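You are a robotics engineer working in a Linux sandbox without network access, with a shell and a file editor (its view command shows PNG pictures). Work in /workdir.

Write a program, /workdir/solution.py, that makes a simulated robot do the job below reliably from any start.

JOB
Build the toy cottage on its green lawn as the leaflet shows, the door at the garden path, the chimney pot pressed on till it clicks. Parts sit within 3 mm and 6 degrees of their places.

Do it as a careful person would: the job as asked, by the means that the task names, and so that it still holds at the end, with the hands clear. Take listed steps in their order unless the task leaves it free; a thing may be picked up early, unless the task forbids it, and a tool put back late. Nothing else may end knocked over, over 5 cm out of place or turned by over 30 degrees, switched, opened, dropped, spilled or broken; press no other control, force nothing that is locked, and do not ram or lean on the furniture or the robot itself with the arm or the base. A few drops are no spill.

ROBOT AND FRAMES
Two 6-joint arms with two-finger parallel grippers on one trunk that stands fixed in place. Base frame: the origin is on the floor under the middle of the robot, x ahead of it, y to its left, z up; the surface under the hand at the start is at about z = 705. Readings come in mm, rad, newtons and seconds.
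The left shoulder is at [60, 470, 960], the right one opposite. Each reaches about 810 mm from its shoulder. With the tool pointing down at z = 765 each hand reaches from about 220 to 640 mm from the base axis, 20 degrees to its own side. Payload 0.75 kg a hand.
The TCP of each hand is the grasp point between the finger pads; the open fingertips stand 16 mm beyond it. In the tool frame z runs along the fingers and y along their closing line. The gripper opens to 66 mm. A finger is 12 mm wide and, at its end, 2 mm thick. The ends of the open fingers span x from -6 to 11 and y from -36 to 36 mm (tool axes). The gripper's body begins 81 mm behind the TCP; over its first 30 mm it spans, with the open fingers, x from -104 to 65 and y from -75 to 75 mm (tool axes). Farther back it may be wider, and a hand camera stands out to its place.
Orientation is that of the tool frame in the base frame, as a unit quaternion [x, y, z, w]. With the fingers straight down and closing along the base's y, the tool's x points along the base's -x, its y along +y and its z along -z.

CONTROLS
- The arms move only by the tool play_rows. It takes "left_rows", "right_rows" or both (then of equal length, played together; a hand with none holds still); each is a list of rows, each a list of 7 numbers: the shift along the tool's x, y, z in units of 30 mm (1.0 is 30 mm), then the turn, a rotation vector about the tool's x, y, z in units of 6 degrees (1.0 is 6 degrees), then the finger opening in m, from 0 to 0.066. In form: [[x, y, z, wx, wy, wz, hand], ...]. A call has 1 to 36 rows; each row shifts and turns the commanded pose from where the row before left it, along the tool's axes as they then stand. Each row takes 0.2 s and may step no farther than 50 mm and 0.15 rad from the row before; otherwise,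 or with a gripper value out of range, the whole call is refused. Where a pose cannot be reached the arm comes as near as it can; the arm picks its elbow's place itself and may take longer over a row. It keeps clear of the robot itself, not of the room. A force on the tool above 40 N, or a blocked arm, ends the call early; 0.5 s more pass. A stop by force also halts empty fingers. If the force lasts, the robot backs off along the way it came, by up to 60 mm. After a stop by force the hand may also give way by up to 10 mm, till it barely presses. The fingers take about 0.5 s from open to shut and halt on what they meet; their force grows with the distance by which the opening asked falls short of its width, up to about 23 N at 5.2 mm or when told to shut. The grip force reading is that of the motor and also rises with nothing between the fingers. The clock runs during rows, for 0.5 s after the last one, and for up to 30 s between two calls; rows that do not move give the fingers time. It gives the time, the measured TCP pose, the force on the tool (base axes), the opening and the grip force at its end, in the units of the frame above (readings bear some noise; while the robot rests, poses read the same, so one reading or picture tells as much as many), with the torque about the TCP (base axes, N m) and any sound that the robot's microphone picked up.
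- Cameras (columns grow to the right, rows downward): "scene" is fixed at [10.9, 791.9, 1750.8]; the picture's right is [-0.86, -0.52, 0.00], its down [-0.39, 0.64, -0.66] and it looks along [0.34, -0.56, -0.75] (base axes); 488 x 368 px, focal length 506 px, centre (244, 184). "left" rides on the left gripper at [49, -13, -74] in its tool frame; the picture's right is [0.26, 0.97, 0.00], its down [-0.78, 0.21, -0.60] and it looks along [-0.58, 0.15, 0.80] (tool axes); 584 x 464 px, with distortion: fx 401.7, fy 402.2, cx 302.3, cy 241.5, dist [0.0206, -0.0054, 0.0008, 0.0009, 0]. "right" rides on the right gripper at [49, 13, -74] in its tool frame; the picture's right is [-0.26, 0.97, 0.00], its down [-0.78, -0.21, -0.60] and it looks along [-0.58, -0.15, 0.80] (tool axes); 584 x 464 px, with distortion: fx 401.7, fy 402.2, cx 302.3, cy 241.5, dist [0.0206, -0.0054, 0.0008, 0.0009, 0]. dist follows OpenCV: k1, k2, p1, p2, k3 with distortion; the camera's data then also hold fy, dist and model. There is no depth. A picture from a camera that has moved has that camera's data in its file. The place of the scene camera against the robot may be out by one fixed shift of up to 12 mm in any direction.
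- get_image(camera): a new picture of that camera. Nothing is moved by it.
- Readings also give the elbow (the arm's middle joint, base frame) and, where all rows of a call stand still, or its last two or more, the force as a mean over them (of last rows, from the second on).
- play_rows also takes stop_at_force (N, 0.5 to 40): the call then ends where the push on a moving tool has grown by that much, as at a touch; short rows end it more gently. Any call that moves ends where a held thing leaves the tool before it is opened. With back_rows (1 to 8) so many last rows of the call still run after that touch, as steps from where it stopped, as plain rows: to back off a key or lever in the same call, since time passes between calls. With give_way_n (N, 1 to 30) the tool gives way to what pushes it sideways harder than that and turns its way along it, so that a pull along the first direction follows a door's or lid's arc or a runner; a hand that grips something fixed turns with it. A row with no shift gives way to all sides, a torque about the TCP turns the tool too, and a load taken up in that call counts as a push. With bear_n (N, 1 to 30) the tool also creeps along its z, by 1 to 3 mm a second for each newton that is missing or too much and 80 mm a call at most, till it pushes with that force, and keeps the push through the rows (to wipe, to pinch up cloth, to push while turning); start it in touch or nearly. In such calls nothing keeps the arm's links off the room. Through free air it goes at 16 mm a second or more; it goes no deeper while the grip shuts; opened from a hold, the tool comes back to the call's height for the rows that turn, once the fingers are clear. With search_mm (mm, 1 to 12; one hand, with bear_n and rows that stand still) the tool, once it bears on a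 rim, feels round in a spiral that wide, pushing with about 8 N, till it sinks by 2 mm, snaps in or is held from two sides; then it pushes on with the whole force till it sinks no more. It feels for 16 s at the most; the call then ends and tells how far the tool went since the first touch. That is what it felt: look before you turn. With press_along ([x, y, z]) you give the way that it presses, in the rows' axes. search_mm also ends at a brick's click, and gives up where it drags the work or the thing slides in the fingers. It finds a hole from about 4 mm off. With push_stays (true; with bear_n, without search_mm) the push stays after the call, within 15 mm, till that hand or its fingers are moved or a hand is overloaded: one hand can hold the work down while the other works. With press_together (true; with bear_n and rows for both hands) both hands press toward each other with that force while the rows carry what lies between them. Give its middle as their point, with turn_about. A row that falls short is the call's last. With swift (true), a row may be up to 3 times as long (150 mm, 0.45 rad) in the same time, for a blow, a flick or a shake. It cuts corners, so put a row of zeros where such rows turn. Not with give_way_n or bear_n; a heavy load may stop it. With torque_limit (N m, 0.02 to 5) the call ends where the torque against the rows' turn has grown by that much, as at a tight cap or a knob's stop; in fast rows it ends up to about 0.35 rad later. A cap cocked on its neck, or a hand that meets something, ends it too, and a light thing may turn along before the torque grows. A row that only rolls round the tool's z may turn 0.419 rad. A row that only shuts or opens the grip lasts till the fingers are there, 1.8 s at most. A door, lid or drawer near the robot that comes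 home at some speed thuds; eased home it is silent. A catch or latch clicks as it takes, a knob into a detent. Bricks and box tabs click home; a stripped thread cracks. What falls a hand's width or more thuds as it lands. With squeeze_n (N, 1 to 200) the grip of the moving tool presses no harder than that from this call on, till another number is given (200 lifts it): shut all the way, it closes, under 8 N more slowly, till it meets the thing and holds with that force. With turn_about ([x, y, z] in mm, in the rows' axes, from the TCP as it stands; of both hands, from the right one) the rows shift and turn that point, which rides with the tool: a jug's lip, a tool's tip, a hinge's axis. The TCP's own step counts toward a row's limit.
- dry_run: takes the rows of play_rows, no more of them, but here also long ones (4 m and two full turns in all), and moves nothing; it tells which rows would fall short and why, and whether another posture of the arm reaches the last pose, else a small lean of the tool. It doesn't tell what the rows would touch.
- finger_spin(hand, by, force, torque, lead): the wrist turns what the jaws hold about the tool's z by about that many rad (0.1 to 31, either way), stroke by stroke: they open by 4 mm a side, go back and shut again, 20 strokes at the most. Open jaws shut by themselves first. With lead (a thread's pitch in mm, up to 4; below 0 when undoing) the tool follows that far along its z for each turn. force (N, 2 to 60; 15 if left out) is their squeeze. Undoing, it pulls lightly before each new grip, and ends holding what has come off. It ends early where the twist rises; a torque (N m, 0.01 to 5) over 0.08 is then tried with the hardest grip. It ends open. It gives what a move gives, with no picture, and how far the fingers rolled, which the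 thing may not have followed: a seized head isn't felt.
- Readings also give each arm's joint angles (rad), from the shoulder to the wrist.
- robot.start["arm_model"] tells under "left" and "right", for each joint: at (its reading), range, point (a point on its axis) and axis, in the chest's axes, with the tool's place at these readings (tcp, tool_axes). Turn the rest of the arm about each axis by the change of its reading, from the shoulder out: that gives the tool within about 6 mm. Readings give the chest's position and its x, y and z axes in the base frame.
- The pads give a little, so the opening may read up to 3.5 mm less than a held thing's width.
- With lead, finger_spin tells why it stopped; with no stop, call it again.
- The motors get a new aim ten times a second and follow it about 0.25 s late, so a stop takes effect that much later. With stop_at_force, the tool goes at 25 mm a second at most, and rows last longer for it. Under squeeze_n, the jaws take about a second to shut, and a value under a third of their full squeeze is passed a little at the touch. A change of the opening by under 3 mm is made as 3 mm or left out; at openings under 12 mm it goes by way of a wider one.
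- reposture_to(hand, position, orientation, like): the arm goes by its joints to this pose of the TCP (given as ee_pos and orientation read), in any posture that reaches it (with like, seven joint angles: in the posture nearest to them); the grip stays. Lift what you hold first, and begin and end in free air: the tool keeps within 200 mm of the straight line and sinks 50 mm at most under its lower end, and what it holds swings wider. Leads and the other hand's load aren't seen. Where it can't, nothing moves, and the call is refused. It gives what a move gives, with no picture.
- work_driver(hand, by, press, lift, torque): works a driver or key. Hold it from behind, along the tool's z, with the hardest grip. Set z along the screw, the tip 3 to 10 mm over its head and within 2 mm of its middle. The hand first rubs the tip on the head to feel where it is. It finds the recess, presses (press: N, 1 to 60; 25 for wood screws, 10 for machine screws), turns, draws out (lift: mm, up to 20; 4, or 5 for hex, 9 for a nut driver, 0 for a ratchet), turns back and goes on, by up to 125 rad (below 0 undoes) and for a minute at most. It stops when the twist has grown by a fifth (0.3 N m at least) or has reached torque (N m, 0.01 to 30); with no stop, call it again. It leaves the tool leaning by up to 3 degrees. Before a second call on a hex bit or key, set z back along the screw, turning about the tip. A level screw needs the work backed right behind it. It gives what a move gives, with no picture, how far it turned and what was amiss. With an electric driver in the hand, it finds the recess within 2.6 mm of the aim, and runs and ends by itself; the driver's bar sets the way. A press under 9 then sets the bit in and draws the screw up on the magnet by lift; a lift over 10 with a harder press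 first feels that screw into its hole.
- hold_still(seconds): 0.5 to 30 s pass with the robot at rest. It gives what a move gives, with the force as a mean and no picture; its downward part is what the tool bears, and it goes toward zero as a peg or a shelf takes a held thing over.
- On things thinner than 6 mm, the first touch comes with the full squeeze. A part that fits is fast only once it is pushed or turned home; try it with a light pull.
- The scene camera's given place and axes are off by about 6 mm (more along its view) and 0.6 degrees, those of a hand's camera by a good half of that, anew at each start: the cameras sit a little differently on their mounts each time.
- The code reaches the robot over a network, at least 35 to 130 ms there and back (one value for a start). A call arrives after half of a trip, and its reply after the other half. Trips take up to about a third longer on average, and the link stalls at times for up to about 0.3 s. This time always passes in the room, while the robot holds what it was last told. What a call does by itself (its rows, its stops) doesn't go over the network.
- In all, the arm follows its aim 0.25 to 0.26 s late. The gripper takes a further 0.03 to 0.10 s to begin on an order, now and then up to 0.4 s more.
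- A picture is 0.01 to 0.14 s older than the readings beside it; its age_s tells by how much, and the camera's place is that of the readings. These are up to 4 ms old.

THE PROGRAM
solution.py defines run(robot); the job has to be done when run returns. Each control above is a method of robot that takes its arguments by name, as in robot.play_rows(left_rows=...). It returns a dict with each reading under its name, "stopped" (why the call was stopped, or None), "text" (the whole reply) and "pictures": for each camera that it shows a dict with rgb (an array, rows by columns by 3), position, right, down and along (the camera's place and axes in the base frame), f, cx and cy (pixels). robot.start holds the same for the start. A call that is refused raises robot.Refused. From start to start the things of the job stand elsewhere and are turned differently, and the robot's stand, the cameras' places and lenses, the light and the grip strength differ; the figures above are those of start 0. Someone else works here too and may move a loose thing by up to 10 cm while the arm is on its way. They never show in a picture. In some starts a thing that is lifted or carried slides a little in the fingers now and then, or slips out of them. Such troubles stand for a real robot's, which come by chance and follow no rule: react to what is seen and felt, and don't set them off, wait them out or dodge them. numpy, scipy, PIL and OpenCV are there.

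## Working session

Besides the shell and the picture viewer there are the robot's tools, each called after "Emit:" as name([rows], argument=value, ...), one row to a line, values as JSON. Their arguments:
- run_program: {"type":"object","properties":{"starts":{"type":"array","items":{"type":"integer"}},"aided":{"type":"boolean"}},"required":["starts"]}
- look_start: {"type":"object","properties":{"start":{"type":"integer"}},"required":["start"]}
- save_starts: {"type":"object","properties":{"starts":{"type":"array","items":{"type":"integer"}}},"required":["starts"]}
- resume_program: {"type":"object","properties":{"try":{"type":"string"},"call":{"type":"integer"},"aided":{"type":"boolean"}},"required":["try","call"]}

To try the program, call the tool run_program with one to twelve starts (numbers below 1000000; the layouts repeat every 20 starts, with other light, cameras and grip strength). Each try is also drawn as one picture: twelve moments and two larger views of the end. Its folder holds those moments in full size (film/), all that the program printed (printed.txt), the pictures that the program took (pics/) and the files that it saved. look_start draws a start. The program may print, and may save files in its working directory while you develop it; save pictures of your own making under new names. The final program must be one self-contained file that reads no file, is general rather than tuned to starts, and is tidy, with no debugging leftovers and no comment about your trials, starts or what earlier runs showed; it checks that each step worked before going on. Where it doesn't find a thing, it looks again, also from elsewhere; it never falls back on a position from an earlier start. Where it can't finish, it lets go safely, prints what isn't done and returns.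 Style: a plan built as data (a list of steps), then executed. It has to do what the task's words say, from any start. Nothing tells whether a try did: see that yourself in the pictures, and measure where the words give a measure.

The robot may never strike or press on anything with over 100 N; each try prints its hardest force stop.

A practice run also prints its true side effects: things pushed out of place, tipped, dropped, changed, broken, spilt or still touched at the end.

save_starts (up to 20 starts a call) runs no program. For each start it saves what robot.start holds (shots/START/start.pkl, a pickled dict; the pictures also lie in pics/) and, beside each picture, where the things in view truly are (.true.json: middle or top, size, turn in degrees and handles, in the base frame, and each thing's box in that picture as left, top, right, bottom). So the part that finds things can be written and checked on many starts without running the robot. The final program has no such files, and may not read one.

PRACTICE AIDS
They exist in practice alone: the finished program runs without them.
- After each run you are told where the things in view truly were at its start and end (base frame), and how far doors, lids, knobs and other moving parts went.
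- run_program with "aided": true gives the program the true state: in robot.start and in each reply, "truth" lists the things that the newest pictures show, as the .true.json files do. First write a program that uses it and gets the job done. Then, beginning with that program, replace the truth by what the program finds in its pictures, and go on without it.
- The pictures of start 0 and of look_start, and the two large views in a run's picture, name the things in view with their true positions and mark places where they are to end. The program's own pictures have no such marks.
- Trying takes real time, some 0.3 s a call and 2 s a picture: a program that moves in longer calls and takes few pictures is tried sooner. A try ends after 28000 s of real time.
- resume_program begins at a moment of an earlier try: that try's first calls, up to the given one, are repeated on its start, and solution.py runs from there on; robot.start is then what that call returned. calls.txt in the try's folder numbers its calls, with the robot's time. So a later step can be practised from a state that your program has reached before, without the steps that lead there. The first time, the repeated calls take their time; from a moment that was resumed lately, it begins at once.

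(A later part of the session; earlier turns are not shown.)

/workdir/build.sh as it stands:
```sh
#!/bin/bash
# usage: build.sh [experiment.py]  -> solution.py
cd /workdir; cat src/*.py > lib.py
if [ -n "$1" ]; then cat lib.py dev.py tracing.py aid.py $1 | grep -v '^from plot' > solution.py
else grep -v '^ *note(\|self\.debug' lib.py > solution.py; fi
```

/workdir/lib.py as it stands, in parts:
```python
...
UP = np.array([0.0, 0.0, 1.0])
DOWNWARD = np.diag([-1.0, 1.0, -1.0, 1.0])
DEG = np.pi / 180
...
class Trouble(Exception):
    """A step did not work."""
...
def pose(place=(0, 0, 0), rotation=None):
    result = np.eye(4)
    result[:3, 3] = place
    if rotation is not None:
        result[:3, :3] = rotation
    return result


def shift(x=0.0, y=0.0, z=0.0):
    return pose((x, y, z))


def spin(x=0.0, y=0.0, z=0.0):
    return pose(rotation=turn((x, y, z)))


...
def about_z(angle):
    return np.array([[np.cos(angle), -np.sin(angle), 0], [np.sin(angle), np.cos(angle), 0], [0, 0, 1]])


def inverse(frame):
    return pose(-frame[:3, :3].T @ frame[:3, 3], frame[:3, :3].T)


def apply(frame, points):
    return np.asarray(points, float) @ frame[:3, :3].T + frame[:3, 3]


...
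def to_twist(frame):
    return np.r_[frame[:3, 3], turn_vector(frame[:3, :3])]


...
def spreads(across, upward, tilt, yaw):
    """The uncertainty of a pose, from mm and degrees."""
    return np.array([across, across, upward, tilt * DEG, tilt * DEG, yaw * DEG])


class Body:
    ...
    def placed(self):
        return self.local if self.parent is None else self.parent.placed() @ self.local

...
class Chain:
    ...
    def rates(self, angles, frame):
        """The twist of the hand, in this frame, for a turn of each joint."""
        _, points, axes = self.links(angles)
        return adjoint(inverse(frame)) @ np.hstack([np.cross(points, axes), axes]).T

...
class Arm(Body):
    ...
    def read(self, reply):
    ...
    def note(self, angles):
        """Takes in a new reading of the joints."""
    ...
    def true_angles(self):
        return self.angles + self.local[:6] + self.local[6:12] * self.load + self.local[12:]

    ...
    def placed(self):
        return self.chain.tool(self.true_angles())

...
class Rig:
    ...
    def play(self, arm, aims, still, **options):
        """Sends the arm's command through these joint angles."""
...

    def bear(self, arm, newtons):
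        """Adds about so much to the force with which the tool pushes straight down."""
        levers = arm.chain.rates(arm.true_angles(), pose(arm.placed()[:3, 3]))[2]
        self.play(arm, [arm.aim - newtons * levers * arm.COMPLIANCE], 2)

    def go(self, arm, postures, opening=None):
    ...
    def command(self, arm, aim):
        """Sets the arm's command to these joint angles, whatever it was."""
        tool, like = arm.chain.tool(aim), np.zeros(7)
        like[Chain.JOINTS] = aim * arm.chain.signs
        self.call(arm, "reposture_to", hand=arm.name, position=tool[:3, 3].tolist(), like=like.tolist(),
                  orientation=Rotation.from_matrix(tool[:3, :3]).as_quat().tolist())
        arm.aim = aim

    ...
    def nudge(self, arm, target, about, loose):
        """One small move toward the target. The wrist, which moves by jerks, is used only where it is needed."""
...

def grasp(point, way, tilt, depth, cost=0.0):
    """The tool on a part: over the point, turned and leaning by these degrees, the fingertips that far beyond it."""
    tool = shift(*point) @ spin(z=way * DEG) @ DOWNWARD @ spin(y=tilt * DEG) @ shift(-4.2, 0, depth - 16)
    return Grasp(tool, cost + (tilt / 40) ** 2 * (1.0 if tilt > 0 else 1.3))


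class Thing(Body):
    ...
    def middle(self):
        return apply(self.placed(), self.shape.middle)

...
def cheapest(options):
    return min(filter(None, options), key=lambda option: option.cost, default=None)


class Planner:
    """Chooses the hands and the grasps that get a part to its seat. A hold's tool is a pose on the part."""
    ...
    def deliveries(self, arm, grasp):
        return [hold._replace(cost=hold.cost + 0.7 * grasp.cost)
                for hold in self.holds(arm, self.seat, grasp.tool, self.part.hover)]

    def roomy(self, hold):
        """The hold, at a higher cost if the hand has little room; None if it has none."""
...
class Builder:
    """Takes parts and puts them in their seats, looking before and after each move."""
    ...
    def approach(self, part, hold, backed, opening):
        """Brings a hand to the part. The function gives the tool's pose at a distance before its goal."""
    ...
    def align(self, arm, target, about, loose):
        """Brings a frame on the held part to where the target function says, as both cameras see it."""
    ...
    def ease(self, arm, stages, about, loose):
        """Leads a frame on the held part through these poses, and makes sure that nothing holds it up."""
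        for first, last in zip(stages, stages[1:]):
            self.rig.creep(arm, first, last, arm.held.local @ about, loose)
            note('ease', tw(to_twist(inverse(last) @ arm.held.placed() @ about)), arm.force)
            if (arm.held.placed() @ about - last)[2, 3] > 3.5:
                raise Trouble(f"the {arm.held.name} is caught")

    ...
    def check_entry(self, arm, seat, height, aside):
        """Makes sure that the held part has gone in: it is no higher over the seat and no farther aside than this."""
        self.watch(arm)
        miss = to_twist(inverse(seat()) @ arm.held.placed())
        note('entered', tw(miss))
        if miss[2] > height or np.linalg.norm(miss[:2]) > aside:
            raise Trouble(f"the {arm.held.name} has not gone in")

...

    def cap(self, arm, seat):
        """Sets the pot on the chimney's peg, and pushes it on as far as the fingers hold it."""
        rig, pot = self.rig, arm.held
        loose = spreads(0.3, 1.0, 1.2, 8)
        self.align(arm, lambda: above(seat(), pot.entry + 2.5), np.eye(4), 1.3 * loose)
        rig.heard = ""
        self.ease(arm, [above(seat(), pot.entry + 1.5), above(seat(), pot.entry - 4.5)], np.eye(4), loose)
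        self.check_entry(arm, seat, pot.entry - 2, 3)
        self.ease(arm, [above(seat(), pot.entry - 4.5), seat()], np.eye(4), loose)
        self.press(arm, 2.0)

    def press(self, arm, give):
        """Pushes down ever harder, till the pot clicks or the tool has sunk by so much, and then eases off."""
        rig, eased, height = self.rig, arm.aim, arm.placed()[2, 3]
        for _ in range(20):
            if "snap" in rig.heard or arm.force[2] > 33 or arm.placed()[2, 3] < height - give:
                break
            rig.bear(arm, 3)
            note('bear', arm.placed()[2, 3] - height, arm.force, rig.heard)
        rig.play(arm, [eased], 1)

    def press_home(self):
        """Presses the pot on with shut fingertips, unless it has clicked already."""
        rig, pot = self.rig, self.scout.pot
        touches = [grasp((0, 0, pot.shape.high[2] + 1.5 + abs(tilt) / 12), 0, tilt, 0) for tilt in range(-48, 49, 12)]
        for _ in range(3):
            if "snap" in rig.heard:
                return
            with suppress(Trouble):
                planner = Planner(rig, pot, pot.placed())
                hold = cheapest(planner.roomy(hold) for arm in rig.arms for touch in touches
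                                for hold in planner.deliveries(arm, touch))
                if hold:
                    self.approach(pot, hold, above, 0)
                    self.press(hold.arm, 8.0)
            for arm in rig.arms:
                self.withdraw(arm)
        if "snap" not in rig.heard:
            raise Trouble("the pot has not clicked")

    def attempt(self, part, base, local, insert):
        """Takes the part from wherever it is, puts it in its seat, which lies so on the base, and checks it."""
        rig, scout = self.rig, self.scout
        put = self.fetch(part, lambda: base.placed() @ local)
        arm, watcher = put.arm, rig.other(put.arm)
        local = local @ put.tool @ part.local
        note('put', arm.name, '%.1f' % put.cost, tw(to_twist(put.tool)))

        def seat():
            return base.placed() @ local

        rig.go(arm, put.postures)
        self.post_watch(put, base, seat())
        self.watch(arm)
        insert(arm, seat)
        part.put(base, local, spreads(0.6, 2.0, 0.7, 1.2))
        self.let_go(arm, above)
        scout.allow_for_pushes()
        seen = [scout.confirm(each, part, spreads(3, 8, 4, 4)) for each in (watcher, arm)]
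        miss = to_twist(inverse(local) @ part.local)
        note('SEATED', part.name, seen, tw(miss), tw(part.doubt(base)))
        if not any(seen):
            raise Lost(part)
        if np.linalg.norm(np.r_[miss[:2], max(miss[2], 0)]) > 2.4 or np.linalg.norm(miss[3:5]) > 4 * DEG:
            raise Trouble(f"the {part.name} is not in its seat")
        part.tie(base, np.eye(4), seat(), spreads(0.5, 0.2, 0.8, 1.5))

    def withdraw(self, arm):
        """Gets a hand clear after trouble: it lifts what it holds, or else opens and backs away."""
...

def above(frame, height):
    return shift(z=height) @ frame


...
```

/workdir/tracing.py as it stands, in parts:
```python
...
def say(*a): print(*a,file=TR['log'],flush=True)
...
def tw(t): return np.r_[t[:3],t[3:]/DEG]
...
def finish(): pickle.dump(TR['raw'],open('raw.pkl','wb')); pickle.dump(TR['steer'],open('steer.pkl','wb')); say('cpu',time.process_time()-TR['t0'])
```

```bash
cd /workdir && python3 - <<'E'
def sub(f,a,b,n=1):
    s=open(f).read(); assert s.count(a)>=1,(f,a); open(f,'w').write(s.replace(a,b) if n==0 else s.replace(a,b,n))
sub('src/f_rig.py','''    def bear(self, arm, newtons):
        """Adds about so much to the force with which the tool pushes straight down."""
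        levers = arm.chain.rates(arm.true_angles(), pose(arm.placed()[:3, 3]))[2]
        self.play(arm, [arm.aim - newtons * levers * arm.COMPLIANCE], 2)
''','''    def bear(self, arm, aim, force):
        """Has the tool push with about this force more than it does with that command."""
        levers = arm.chain.rates(arm.true_angles(), pose(arm.placed()[:3, 3]))[:3]
        self.play(arm, [aim + force @ levers * arm.COMPLIANCE], 2)
''')
s=open('src/h_job.py').read()
a=s.index('    def cap(self'); b=s.index('    def attempt(self')
s=s[:a]+'''    def cap(self, arm, seat):
        """Sets the pot on the chimney's peg, feeling round for it, and pushes it on as far as the fingers hold it."""
        rig, pot = self.rig, arm.held
        loose = spreads(0.3, 1.0, 1.2, 8)
        self.align(arm, lambda: above(seat(), pot.entry + 2.5), np.eye(4), 1.3 * loose)
        rig.heard = ""
        self.ease(arm, [above(seat(), pot.entry + 1.5), above(seat(), pot.entry - 4)], np.eye(4), loose)
        for k in range(8):
            if (pot.placed() - seat())[2, 3] > pot.entry - 2.7:
                rig.nudge(arm, pose(2 * around(k)) @ above(seat(), pot.entry - 4), pot.local, loose)
                note('feel', tw(to_twist(inverse(seat()) @ pot.placed())), arm.force)
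        self.check_entry(arm, seat, pot.entry - 2, 3)
        self.ease(arm, [above(seat(), pot.entry - 4), seat()], np.eye(4), loose)
        self.press(arm)

    def press(self, arm):
        """Pushes down ever harder, at last with a slight sway, till the pot clicks or the tool gives; then eases off."""
        rig, eased, height, push = self.rig, arm.aim, arm.placed()[2, 3], 0.0
        for k in range(24):
            if "snap" in rig.heard or arm.placed()[2, 3] < height - 6:
                break
            push += 3 * (arm.force[2] < 27)
            rig.bear(arm, eased, 4 * (arm.force[2] > 20) * around(k) - push * UP)
            note('bear', '%.1f' % (arm.placed()[2, 3] - height), arm.force, rig.heard)
        rig.play(arm, [eased], 1)

    def press_home(self):
        """Presses the pot on with the fingertips, one on each side of its axis, unless it has clicked already."""
        rig, pot = self.rig, self.scout.pot
        touches = [grasp((0, 0, pot.shape.high[2] + 2), 0, tilt, 0, edge=np.sign(tilt)) for tilt in range(-48, 49, 12)]
        for _ in range(4):
            if "snap" in rig.heard:
                return
            with suppress(Trouble):
                planner = Planner(rig, pot, pot.placed())
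                hold = cheapest(planner.roomy(hold) for arm in rig.arms for touch in touches
                                for hold in planner.deliveries(arm, touch))
                if hold:
                    note('touch', hold.arm.name, tw(to_twist(hold.tool)))
                    self.approach(pot, hold, above, 7)
                    self.press(hold.arm)
            for arm in rig.arms:
                self.withdraw(arm)
        if "snap" not in rig.heard:
            raise Trouble("the pot has not clicked")

'''+s[b:]
s=s.replace('''def above(frame, height):''','''def around(count):
    """Level directions, one for each count, that soon cover the whole circle."""
    return about_z(2.4 * count)[:, 0]


def above(frame, height):''')
open('src/h_job.py','w').write(s)
sub('src/g_parts.py','''def grasp(point, way, tilt, depth, cost=0.0):
    """The tool on a part: over the point, turned and leaning by these degrees, the fingertips that far beyond it."""
    tool = shift(*point) @ spin(z=way * DEG) @ DOWNWARD @ spin(y=tilt * DEG) @ shift(-4.2, 0, depth - 16)''','''def grasp(point, way, tilt, depth, cost=0.0, edge=0):
    """The tool on a part: turned and leaning by these degrees, the fingertips that far beyond the point.

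    With an edge, -1 or 1, that edge of the fingertips is aimed at the point, rather than their middle.
    """
    tool = shift(*point) @ spin(z=way * DEG) @ DOWNWARD @ spin(y=tilt * DEG) @ shift(4.7 * edge - 4.2, 0, depth - 16)''')
E
cat > ex12.py <<'E'
_run=run
_press=Builder.press
def press(self,arm):
    if not arm.held: _press(self,arm)
Builder.press=press
def run(robot):
  try: _run(robot)
  except Exception:
    import traceback; say(traceback.format_exc()); print('CRASH')
  finally: finish()
E
./build.sh ex12.py; python3 - <<'E'
from lib import *
for t in (-48,-12,0,12,48):
    g=grasp((0,0,26),0,t,0,edge=np.sign(t)).tool
    print(t,np.round(apply(g,[(-0.5,0,16.1),(9.5,0,16.1)]),1).tolist())
E
```

```text
-48 [[6.4, 0.0, 32.9], [-0.3, 0.0, 25.5]]
-12 [[9.2, 0.0, 27.9], [-0.6, 0.0, 25.8]]
0 [[4.7, 0.0, 25.9], [-5.3, 0.0, 25.9]]
12 [[-0.0, 0.0, 25.9], [-9.8, 0.0, 28.0]]
48 [[-0.1, 0.0, 25.9], [-6.8, 0.0, 33.4]]
```

Emit:
run_program(starts=[42,53,33,46,47,48])

```text
start 42: the program ran to its end; ended at 543 s after 480 calls; force stops 0; side effects: none; picture: runs/027_start42/film.png
truly, at the start (base frame, mm): cottage lawn middle [418.0, 55.0, 716.0], turned -87.0 degrees; grooved corner post middle [306.0, 228.0, 760.0], turned -90.0 degrees; grooved corner post middle [358.0, 228.0, 760.0], turned -90.0 degrees; grooved corner post middle [410.0, 228.0, 760.0], turned -90.0 degrees; grooved corner post middle [462.0, 228.0, 760.0], turned -90.0 degrees; cottage blue window panel middle [411.0, 368.0, 748.0], turned -90.0 degrees; cottage short side panel middle [303.0, 368.0, 748.0], turned -90.0 degrees; cottage short side panel middle [465.0, 368.0, 748.0], turned -90.0 degrees; cottage yellow door panel middle [357.0, 368.0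, 748.0], turned -90.0 degrees; cottage roof middle [419.0, -165.0, 752.0], turned -176.0 degrees; chimney pot middle [372.0, -450.0, 714.0], turned 171.0 degrees; wooden play tray middle [384.0, 323.0, 716.0], turned -90.0 degrees; leaflet middle [649.0, 187.0, 838.0], turned -95.0 degrees; wooden play tray middle [379.0, -239.0, 712.0], turned -87.0 degrees; blue stacking ring middle [585.0, -170.0, 714.0], turned -90.0 degrees; left birch drawer middle [381.0, 44.0, 591.0], slid to 0.0 (shut 0.0, open 304.0)
truly, at the end (base frame, mm): cottage lawn middle [418.0, 55.0, 716.0], turned -87.0 degrees; cottage roof middle [417.0, 56.0, 843.0], turned -86.0 degrees; chimney pot middle [417.0, 56.0, 888.0], turned -84.0 degrees; wooden play tray middle [383.0, 323.0, 716.0], turned -90.0 degrees; wooden play tray middle [379.0, -239.0, 712.0], turned -87.0 degrees; green hexagon block middle [608.0, -399.0, 724.0], turned -39.0 degrees; glockenspiel mallet middle [512.0, -570.0, 713.0], turned -90.0 degrees; blue cylinder block middle [608.0, -293.0, 724.0], turned -73.0 degrees; yellow triangle block middle [635.0, -343.0, 724.0], turned -56.0 degrees; middle birch drawer middle [381.0, -378.0, 591.0], slid to 0.0 (shut 0.0, open 304.0); toy glockenspiel middle [600.0, -570.0, 718.0], turned -90.0 degrees; red cube block middle [630.0, -240.0, 721.0], turned -90.0 degrees; leaflet middle [649.0, 187.0, 838.0], turned -95.0 degrees; blue stacking ring middle [585.0, -170.0, 714.0], turned -90.0 degrees
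truly, parts that move: left birch drawer slides from 0 (shut) to 304 (open) mm: 0 at the start, 0 to 0 on the way, 0 at the end; top grey drawer slides from 0 (shut) to 296 (open) mm: 0 at the start, 0 to 0 on the way, 0 at the end; middle birch drawer slides from 0 (shut) to 304 (open) mm: 0 at the start, 0 to 0 on the way, 0 at the end
The cottage is built.

start 53: the program ran to its end; ended at 699 s after 662 calls; force stops 0; side effects: cottage pot on the floor; cottage post is still touched; picture: runs/027_start53/film.png
truly, at the start (base frame, mm): cottage lawn middle [444.0, -18.0, 716.0], turned 2.0 degrees; grooved corner post middle [360.0, 148.0, 760.0], turned -91.0 degrees; grooved corner post middle [412.0, 147.0, 760.0], turned -91.0 degrees; grooved corner post middle [464.0, 146.0, 760.0], turned -91.0 degrees; grooved corner post middle [516.0, 145.0, 760.0], turned -91.0 degrees; cottage blue window panel middle [468.0, 286.0, 748.0], turned -91.0 degrees; cottage short side panel middle [360.0, 288.0, 748.0], turned -91.0 degrees; cottage short side panel middle [522.0, 285.0, 748.0], turned -91.0 degrees; cottage yellow door panel middle [414.0, 287.0, 748.0], turned -91.0 degrees; cottage roof middle [384.0, -239.0, 752.0], turned 104.0 degrees; wooden play tray middle [440.0, 242.0, 716.0], turned -91.0 degrees; wooden play tray middle [424.0, -279.0, 712.0], turned -91.0 degrees; leaflet middle [722.0, 146.0, 838.0], turned -98.0 degrees; blue stacking ring middle [635.0, -220.0, 714.0], turned -90.0 degrees; left birch drawer middle [431.0, -6.0, 591.0], slid to 0.0 (shut 0.0, open 304.0); red cube block middle [680.0, -290.0, 721.0], turned -90.0 degrees
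truly, at the end (base frame, mm): cottage lawn middle [432.0, -21.0, 716.0], turned 3.0 degrees; grooved corner post middle [487.0, 23.0, 761.0], turned -87.0 degrees; cottage blue window panel middle [429.0, 19.0, 764.0], turned -176.0 degrees; cottage short side panel middle [378.0, -23.0, 764.0], turned -87.0 degrees; cottage roof middle [435.0, -18.0, 843.0], turned -178.0 degrees; chimney pot middle [-492.0, -477.0, 10.0], turned 177.0 degrees; wooden play tray middle [424.0, -279.0, 712.0], turned -91.0 degrees; wooden play tray middle [440.0, 242.0, 716.0], turned -91.0 degrees; middle birch drawer middle [431.0, -428.0, 591.0], slid to 0.0 (shut 0.0, open 304.0); green hexagon block middle [658.0, -449.0, 724.0], turned -39.0 degrees; blue cylinder block middle [658.0, -343.0, 724.0], turned -73.0 degrees; top grey drawer middle [424.0, 436.0, 567.0], slid to 0.0 (shut 0.0, open 296.0)
truly, parts that move: left birch drawer slides from 0 (shut) to 304 (open) mm: 0 at the start, 0 to 0 on the way, 0 at the end; middle birch drawer slides from 0 (shut) to 304 (open) mm: 0 at the start, 0 to 0 on the way, 0 at the end; top grey drawer slides from 0 (shut) to 296 (open) mm: 0 at the start, 0 to 0 on the way, 0 at the end
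white panel: the white panel is not in its seat
white panel: the lawn is not where it was
roof: the roof is caught
pot: the pot is caught
pot: the pot is caught
pot: the pot is caught
pot: the pot is caught
pot: the pot is caught
pot: the pot is caught
pot: the pot is caught
Gave up: the pot is caught.
Not done: set the pot on the chimney; press the pot on till it clicks; check the cottage

start 33: the program ran to its end; ended at 639 s after 571 calls; force stops 0; side effects: none; picture: runs/027_start33/film.png
truly, at the start (base frame, mm): cottage lawn middle [444.0, -18.0, 716.0], turned 2.0 degrees; grooved corner post middle [360.0, 148.0, 760.0], turned -91.0 degrees; grooved corner post middle [412.0, 147.0, 760.0], turned -91.0 degrees; grooved corner post middle [464.0, 146.0, 760.0], turned -91.0 degrees; grooved corner post middle [516.0, 145.0, 760.0], turned -91.0 degrees; cottage blue window panel middle [468.0, 286.0, 748.0], turned -91.0 degrees; cottage short side panel middle [360.0, 288.0, 748.0], turned -91.0 degrees; cottage short side panel middle [522.0, 285.0, 748.0], turned -91.0 degrees; cottage yellow door panel middle [414.0, 287.0, 748.0], turned -91.0 degrees; cottage roof middle [384.0, -239.0, 752.0], turned 104.0 degrees; chimney pot middle [378.0, -483.0, 714.0], turned 116.0 degrees; wooden play tray middle [440.0, 242.0, 716.0], turned -91.0 degrees; wooden play tray middle [424.0, -279.0, 712.0], turned -91.0 degrees; blue stacking ring middle [635.0, -220.0, 714.0], turned -90.0 degrees; left birch drawer middle [431.0, -6.0, 591.0], slid to 0.0 (shut 0.0, open 304.0); leaflet middle [722.0, 146.0, 838.0], turned -98.0 degrees
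truly, at the end (base frame, mm): cottage lawn middle [444.0, -18.0, 716.0], turned 2.0 degrees; grooved corner post middle [390.0, -59.0, 761.0], turned 2.0 degrees; grooved corner post middle [388.0, 21.0, 761.0], turned -88.0 degrees; cottage short side panel middle [389.0, -19.0, 764.0], turned -88.0 degrees; cottage roof middle [444.0, -17.0, 843.0], turned -178.0 degrees; chimney pot middle [444.0, -17.0, 888.0], turned -123.0 degrees; wooden play tray middle [424.0, -279.0, 712.0], turned -91.0 degrees; wooden play tray middle [439.0, 242.0, 716.0], turned -91.0 degrees; middle birch drawer middle [431.0, -428.0, 591.0], slid to 0.0 (shut 0.0, open 304.0); green hexagon block middle [658.0, -449.0, 724.0], turned -39.0 degrees; blue cylinder block middle [658.0, -343.0, 724.0], turned -73.0 degrees
truly, parts that move: left birch drawer slides from 0 (shut) to 304 (open) mm: 0 at the start, 0 to 0 on the way, 0 at the end; middle birch drawer slides from 0 (shut) to 304 (open) mm: 0 at the start, 0 to 0 on the way, 0 at the end; top grey drawer slides from 0 (shut) to 296 (open) mm: 0 at the start, 0 to 0 on the way, 0 at the end
blue panel: the blue panel is stuck
roof: the right arm was stopped: stopped in row 9 (right hand): the held thing left the tool; the commanded pose is now the measured one
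pot: the pot is caught
The cottage is built.

start 46: the program ran to its end; ended at 617 s after 548 calls; force stops 0; side effects: none; picture: runs/027_start46/film.png
truly, at the start (base frame, mm): cottage lawn middle [421.0, 34.0, 716.0], turned -32.0 degrees; grooved corner post middle [307.0, 276.0, 760.0], turned -94.0 degrees; grooved corner post middle [358.0, 273.0, 760.0], turned -94.0 degrees; grooved corner post middle [410.0, 269.0, 760.0], turned -94.0 degrees; grooved corner post middle [462.0, 266.0, 760.0], turned -94.0 degrees; cottage blue window panel middle [421.0, 409.0, 748.0], turned -94.0 degrees; cottage short side panel middle [313.0, 416.0, 748.0], turned -94.0 degrees; cottage short side panel middle [475.0, 405.0, 748.0], turned -94.0 degrees; cottage yellow door panel middle [367.0, 413.0, 748.0], turned -94.0 degrees; cottage roof middle [375.0, -228.0, 752.0], turned -153.0 degrees; wooden play tray middle [391.0, 366.0, 716.0], turned -94.0 degrees; wooden play tray middle [364.0, -270.0, 712.0], turned -89.0 degrees; left birch drawer middle [381.0, 44.0, 591.0], slid to 0.0 (shut 0.0, open 304.0); blue stacking ring middle [585.0, -170.0, 714.0], turned -90.0 degrees; leaflet middle [675.0, 182.0, 838.0], turned -85.0 degrees; green stacking ring middle [665.0, -115.0, 714.0], turned -90.0 degrees
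truly, at the end (base frame, mm): cottage lawn middle [421.0, 34.0, 716.0], turned -32.0 degrees; cottage roof middle [420.0, 35.0, 843.0], turned -32.0 degrees; chimney pot middle [420.0, 35.0, 888.0], turned -141.0 degrees; wooden play tray middle [392.0, 366.0, 716.0], turned -94.0 degrees; wooden play tray middle [364.0, -270.0, 712.0], turned -89.0 degrees; green hexagon block middle [608.0, -399.0, 724.0], turned -39.0 degrees; glockenspiel mallet middle [512.0, -570.0, 713.0], turned -90.0 degrees; blue cylinder block middle [608.0, -293.0, 724.0], turned -73.0 degrees; yellow triangle block middle [635.0, -343.0, 724.0], turned -56.0 degrees; middle birch drawer middle [381.0, -378.0, 591.0], slid to 0.0 (shut 0.0, open 304.0); toy glockenspiel middle [600.0, -570.0, 718.0], turned -90.0 degrees; red cube block middle [630.0, -240.0, 721.0], turned -90.0 degrees; blue stacking ring middle [585.0, -170.0, 714.0], turned -90.0 degrees; leaflet middle [675.0, 182.0, 838.0], turned -85.0 degrees
truly, parts that move: left birch drawer slides from 0 (shut) to 304 (open) mm: 0 at the start, 0 to 0 on the way, 0 at the end; top grey drawer slides from 0 (shut) to 296 (open) mm: 0 at the start, 0 to 0 on the way, 0 at the end; middle birch drawer slides from 0 (shut) to 304 (open) mm: 0 at the start, 0 to 0 on the way, 0 at the end
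post: the post has not gone in
The cottage is built.

start 47: the program ran to its end; ended at 508 s after 479 calls; force stops 0; side effects: none; picture: runs/027_start47/film.png
truly, at the start (base frame, mm): cottage lawn middle [441.0, 143.0, 716.0], turned 77.0 degrees; grooved corner post middle [341.0, 379.0, 760.0], turned -100.0 degrees; grooved corner post middle [392.0, 369.0, 760.0], turned -100.0 degrees; grooved corner post middle [443.0, 360.0, 760.0], turned -100.0 degrees; grooved corner post middle [494.0, 351.0, 760.0], turned -100.0 degrees; cottage blue window panel middle [469.0, 498.0, 748.0], turned -100.0 degrees; cottage short side panel middle [363.0, 517.0, 748.0], turned -100.0 degrees; cottage short side panel middle [523.0, 488.0, 748.0], turned -100.0 degrees; cottage yellow door panel middle [416.0, 507.0, 748.0], turned -100.0 degrees; cottage roof middle [418.0, -139.0, 752.0], turned -63.0 degrees; chimney pot middle [443.0, -340.0, 715.0], turned -23.0 degrees; wooden play tray middle [435.0, 458.0, 716.0], turned -100.0 degrees; wooden play tray middle [435.0, -150.0, 712.0], turned -90.0 degrees; leaflet middle [735.0, 269.0, 838.0], turned -92.0 degrees; top grey drawer middle [424.0, 586.0, 567.0], slid to 0.0 (shut 0.0, open 296.0)
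truly, at the end (base frame, mm): cottage lawn middle [441.0, 143.0, 716.0], turned 77.0 degrees; cottage roof middle [442.0, 144.0, 843.0], turned -103.0 degrees; chimney pot middle [442.0, 144.0, 888.0], turned -92.0 degrees; wooden play tray middle [433.0, 459.0, 716.0], turned -101.0 degrees; glockenspiel mallet middle [562.0, -470.0, 713.0], turned -90.0 degrees; wooden play tray middle [435.0, -150.0, 712.0], turned -90.0 degrees; toy glockenspiel middle [650.0, -470.0, 718.0], turned -90.0 degrees; green hexagon block middle [658.0, -299.0, 724.0], turned -39.0 degrees; middle birch drawer middle [431.0, -278.0, 591.0], slid to 0.0 (shut 0.0, open 304.0)
truly, parts that move: top grey drawer slides from 0 (shut) to 296 (open) mm: 0 at the start, 0 to 0 on the way, 0 at the end; left birch drawer slides from 0 (shut) to 304 (open) mm: 0 at the start, 0 to 0 on the way, 0 at the end; middle birch drawer slides from 0 (shut) to 304 (open) mm: 0 at the start, 0 to 0 on the way, 0 at the end
The cottage is built.

start 48: the program ran to its end; ended at 514 s after 476 calls; force stops 0; side effects: none; picture: runs/027_start48/film.png
truly, at the start (base frame, mm): cottage lawn middle [484.0, 81.0, 716.0], turned -7.0 degrees; grooved corner post middle [407.0, 285.0, 760.0], turned -90.0 degrees; grooved corner post middle [459.0, 285.0, 760.0], turned -90.0 degrees; grooved corner post middle [511.0, 285.0, 760.0], turned -90.0 degrees; grooved corner post middle [563.0, 285.0, 760.0], turned -90.0 degrees; cottage blue window panel middle [512.0, 425.0, 748.0], turned -90.0 degrees; cottage short side panel middle [404.0, 425.0, 748.0], turned -90.0 degrees; cottage short side panel middle [566.0, 425.0, 748.0], turned -90.0 degrees; cottage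 yellow door panel middle [458.0, 425.0, 748.0], turned -90.0 degrees; cottage roof middle [488.0, -182.0, 752.0], turned -71.0 degrees; chimney pot middle [393.0, -326.0, 720.0], turned 128.0 degrees; wooden play tray middle [485.0, 380.0, 716.0], turned -90.0 degrees; wooden play tray middle [470.0, -208.0, 712.0], turned -85.0 degrees; blue stacking ring middle [685.0, -120.0, 714.0], turned -90.0 degrees
truly, at the end (base frame, mm): cottage lawn middle [484.0, 81.0, 716.0], turned -7.0 degrees; grooved corner post middle [533.0, 34.0, 761.0], turned 173.0 degrees; grooved corner post middle [424.0, 48.0, 761.0], turned -97.0 degrees; cottage yellow door panel middle [479.0, 41.0, 764.0], turned 173.0 degrees; cottage roof middle [483.0, 81.0, 843.0], turned -7.0 degrees; chimney pot middle [483.0, 81.0, 888.0], turned -143.0 degrees; wooden play tray middle [485.0, 380.0, 716.0], turned -90.0 degrees; wooden play tray middle [470.0, -208.0, 712.0], turned -85.0 degrees; glockenspiel mallet middle [612.0, -520.0, 713.0], turned -90.0 degrees
truly, parts that move: top grey drawer slides from 0 (shut) to 296 (open) mm: 0 at the start, 0 to 0 on the way, 0 at the end; middle birch drawer slides from 0 (shut) to 304 (open) mm: 0 at the start, 0 to 0 on the way, 0 at the end; left birch drawer slides from 0 (shut) to 304 (open) mm: 0 at the start, 0 to 0 on the way, 0 at the end
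The cottage is built.
```

```bash
cd /workdir && awk '/one side wall/,0' runs/027_start53/trace.txt | grep -v '^  match\|^align\|^   spot\|stops so far' | cut -c1-150 | head -150
```

```text
===== slide in one side wall
pickup left 1.7 [   1.21   -0.     76.86 -173.03    0.     49.61]
gripped 3.8 [-0.19 -0.14 -0.05 -0.08 -0.05 -0.15]
put left 0.8 [  0.68   0.04  76.39 173.07   0.2  -49.25]
vantage [-1.16  0.53  1.59  0.74  0.73 -1.61]
ease [ 0.96  0.59 -2.62  0.31 -0.34  0.15] [-12.2  10.6   2. ]
ease [-0.7  -0.88  1.3   0.1  -0.22  0.19] [ 21.5 -17.6  -3.1]
ease [ 0.3  -0.42 -0.58 -0.78  0.83 -0.01] [-19.1  17.3   0. ]
ease [ 0.36 -1.12 -0.16 -0.87  0.5   0.  ] [-19.4  18.   -0.8]
entered [ 0.46 -0.95 73.98 -0.92  0.16  0.1 ]
lower [-1.69 -1.82  1.82 -0.56  0.33 -0.02] [ 3.7 -4.2  2.8]
lower [ 1.52  0.91 -1.97 -0.1  -0.15  0.09] [ 3.9 -3.2  4.6]
lower [ 0.14 -0.27 -0.46 -0.11 -0.19  0.  ] [-13.3  10.1   3.9]
lower [ 0.62  1.01  1.09  0.45 -0.03 -0.04] [-8.9  7.8  6. ]
SEATED white panel [np.True_, np.True_] [ 0.36 -0.38  0.19 -0.46  0.4  -0.22] [0.52 0.36 0.3  0.27 0.58 0.39]
===== slide in the other side wall
pickup left 0.3 [ -5.41   0.    75.33 179.56  -0.    12.56]
gripped 3.8 [ 0.4  -0.33  0.51  0.16  0.13 -0.09]
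put left 0.2 [   5.32   -0.06   75.35    0.22 -172.07    0.5 ]
vantage [-0.47  0.84  1.01 -0.59  1.54  1.76]
ease [-0.45 -0.62  0.18 -0.31  0.11  0.08] [ 2.1 -2.7  5. ]
ease [ 0.24 -0.98  0.7  -0.05 -0.06  0.19] [ 13.7 -20.6  -2.4]
ease [-0.62 -0.24 -0.76  0.41 -0.76 -0.08] [-9.9 15.9  0.4]
ease [-0.52 -0.2  -0.73  0.35 -0.88 -0.23] [-12.6  19.5  -2.2]
entered [-0.68 -0.4  72.61  0.35 -0.75 -0.25]
lower [ 1.32  1.57  0.68  0.17 -0.28  0.21] [-13.2  19.3  -1.1]
lower [ 0.57 -0.22  0.21  0.17 -0.06 -0.07] [ 2.  -1.6  3.9]
lower [-0.55 -1.1  -2.35 -0.21 -0.08 -0.25] [-6.1  7.9  3. ]
lower [ 1.42  0.23  1.86 -0.1  -0.17 -0.23] [-12.   16.9   7.1]
SEATED white panel [True, np.True_] [-0.47 -2.54  0.01 -2.16 -0.59  0.18] [1.36 0.19 0.52 0.18 1.33 0.28]
TROUBLE the white panel is not in its seat
pickup right 0.1 [   5.41    0.     75.33   -0.   -172.     -0.  ]
gripped 3.8 [ 0.19 -0.13 -0.45 -0.29  0.01 -0.03]
put right 0.0 [  -3.13    0.06   75.12 -179.32    0.08  -11.34]
  call 334 reposture_to stopped None ['heard: thud, thud']
vantage [ 0.67  0.26  2.03  0.9   0.62 -1.33]
TROUBLE the lawn is not where it was
put right 0.2 [  -2.94    0.     76.16 -179.64    0.26  -10.15]
vantage [ 0.61  0.35  1.85  0.93  0.99 -0.76]
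ease [-0.37 -0.12  0.44 -0.05 -0.1   0.08] [2.  3.9 6.1]
ease [ 0.75  0.14 -1.3  -0.34 -0.34  0.09] [14.4 17.8 -1.1]
ease [ 0.16 -0.7  -0.24  0.33  0.78  0.17] [-12.9 -17.2  -1.4]
ease [ 0.85  0.04 -0.17  0.32  0.35 -0.02] [-13.7 -17.2  -1.3]
entered [-0.07 -0.09 72.53  0.34  0.32  0.18]
lower [-0.66 -0.96 -0.56 -0.07 -0.06  0.01] [3.5 4.1 5.2]
lower [-0.59  0.36 -0.3  -0.1  -0.    0.16] [2.8 4.9 5.2]
lower [-0.94 -0.36  0.53 -0.1   0.01  0.04] [2.2 2.8 4.6]
lower [-0.23  0.15  1.77 -0.04  0.02  0.03] [2.4 4.4 9.4]
SEATED white panel [np.True_, np.True_] [-0.13 -0.08  0.17 -0.03 -0.25  0.08] [0.54 0.2  0.64 0.2  0.57 0.28]
===== slide in the door at the path
pickup left 3.2 [  10.57   -0.     76.59 -169.14    0.     61.56]
gripped 3.8 [-0.33 -0.05  0.11 -0.05 -0.15 -0.16]
put left 1.6 [-10.12  -0.05  75.92  -0.19 139.64  -0.05]
vantage [-0.37  0.73  1.19 -0.67  1.59  0.98]
ease [-0.01 -0.32 -1.9  -0.48  0.03 -0.25] [-10.1  22.3   0.6]
ease [-1.87  0.35  2.02 -0.17 -0.07  0.19] [ 0.9 -0.6 -6.4]
ease [ 0.06 -0.22 -0.49  0.23  0.32 -0.34] [-11.   25.8  -0.1]
ease [ 0.14  0.85 -0.26  0.52  0.27  0.06] [-10.5  25.3   0.4]
entered [-0.76  0.42 72.9   0.44  0.42  0.24]
lower [-0.94 -1.37 -2.36 -0.17 -0.11  0.43] [-3.5  9.6  2.8]
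lower [ 0.2   0.02 -1.71 -0.   -0.08 -0.02] [ 2.5 -4.7  2.3]
lower [ 1.42 -1.09 -2.65 -0.43 -0.15 -0.02] [-8.4 18.5  3.7]
lower [ 0.51  0.89  2.19  0.12  0.06 -0.13] [ 1.2 -3.9  3.5]
SEATED yellow panel [np.True_, np.True_] [-0.15  0.08 -0.02 -0.14  0.22 -0.06] [0.58 0.55 0.33 0.45 0.49 0.36]
===== set the roof on
pickup right 0.3 [   6.79    0.     70.45   -0.   -164.     -0.  ]
gripped 27.5 [ 0.04  0.52 -0.02  0.07  0.03  0.07]
put right 0.2 [  -7.22   -0.05   70.19 -178.12    0.05  -25.02]
vantage [ 0.61  0.34  1.89  0.84  0.69 -1.31]
ease [-0.53 -1.01  0.86  0.19  0.26  0.45] [10.6 15.1 12.2]
ease [-0.81 -1.31  4.81  0.01  0.33  0.22] [ 1.1  4.1 12.4]
TROUBLE the roof is caught
put right 0.0 [  -7.21   -0.01   69.99 -178.13    0.24  -25.  ]
vantage [ 0.61  0.34  1.89  0.84  0.69 -1.31]
ease [ 0.03  1.08 -1.52  0.35  0.11  0.33] [3.5 5.4 4.1]
ease [-1.31  0.35  0.85  0.02  0.05 -0.14] [12.5 15.7 11.6]
entered [-0.29 -2.11  0.95  0.03 -0.05  0.26]
SEATED roof [np.True_, np.True_] [-0.35 -1.08  0.7  -0.14 -0.01  0.25] [0.3  0.42 0.32 0.19 0.14 0.28]
===== find the chimney pot
===== set the pot on the chimney
pickup right 1.1 [-10.1    0.    18.05   0.   100.     0.  ]
gripped 17.3 [-0.22 -1.8   0.49  0.35 -0.16 -0.09]
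put right 0.6 [  4.54   7.88  18.1   99.11  57.16 -84.34]
  REFUSED reposture_to it found no way there; nothing moved right [451. -34. 929.] [ 0.73  0.52  0.    1.91 -0.49 -0.73  0.34]
  REFUSED reposture_to it found no way there; nothing moved right [ 526. -320.  824.] [ 0.31  0.41  0.    2.1  -0.11 -0.12  1.27]
  REFUSED reposture_to it found no way there; nothing moved right [ 526. -320.  824.] [ 0.31  0.41  0.    2.1  -0.11 -0.12  1.27]
by rows [-0.09  0.36  2.2  -0.08  0.19 -1.75] [-0.3   0.42  2.11  0.1  -0.11 -1.27]
by rows, missed [-0.   -0.   -0.   -0.   -0.    0.01]
vantage [ 0.69  0.39  1.62  0.67  0.81 -1.01]
ease [ 1.08  0.65  6.88 -0.19 -0.19  0.32] [-9.1 -8.1 10.1]
TROUBLE the pot is caught
put right 0.7 [ 10.51  10.53  16.11 115.14  46.96 -88.19]
vantage [ 0.68  0.39  1.62  0.67  0.81 -1.01]
ease [ 1.46  1.03  7.91 -0.14 -1.19 -0.01] [ 1.5  4.4 11.3]
TROUBLE the pot is caught
put right 0.9 [ 12.62  12.39  14.43 112.18  45.4  -90.42]
vantage [ 0.68  0.39  1.62  0.67  0.81 -1.01]
ease [ 1.39 -0.75  7.84 -0.04 -0.67  0.09] [-1.6 -0.7 12.4]
TROUBLE the pot is caught
put right 1.0 [ 12.66  12.31  14.36 111.75  44.85 -90.37]
vantage [ 0.68  0.39  1.62  0.67  0.81 -1.01]
ease [ 1.64  0.74  6.81 -0.05 -0.62 -0.24] [-11.2 -11.6  11.2]
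TROUBLE the pot is caught
put right 1.0 [ 12.88  12.51  14.1  111.24  44.3  -90.57]
vantage [ 0.68  0.39  1.62  0.67  0.81 -1.01]
ease [ 1.35  0.29  7.1  -0.14 -1.08 -0.05] [-1.4 -1.9 12.5]
TROUBLE the pot is caught
put right 1.0 [ 12.86  12.49  14.12 111.32  44.07 -90.29]
vantage [ 0.68  0.4   1.62  0.67  0.81 -1.02]
ease [ 1.64  0.7   8.06  0.27 -0.89  0.03] [-3.1 -1.4 13.6]
TROUBLE the pot is caught
put right 1.0 [ 12.68  12.35  14.14 111.34  43.79 -90.11]
vantage [ 0.68  0.39  1.62  0.67  0.81 -1.02]
ease [ 1.54  1.27  8.05 -0.31 -0.76 -0.07] [-4.  -4.9 14.7]
TROUBLE the pot is caught
GAVE UP the pot is caught
  call 655 play_rows stopped None ['heard: thud']
  call 656 play_rows stopped None ['heard: thud, thud, thud']
cpu 59.510727628
```

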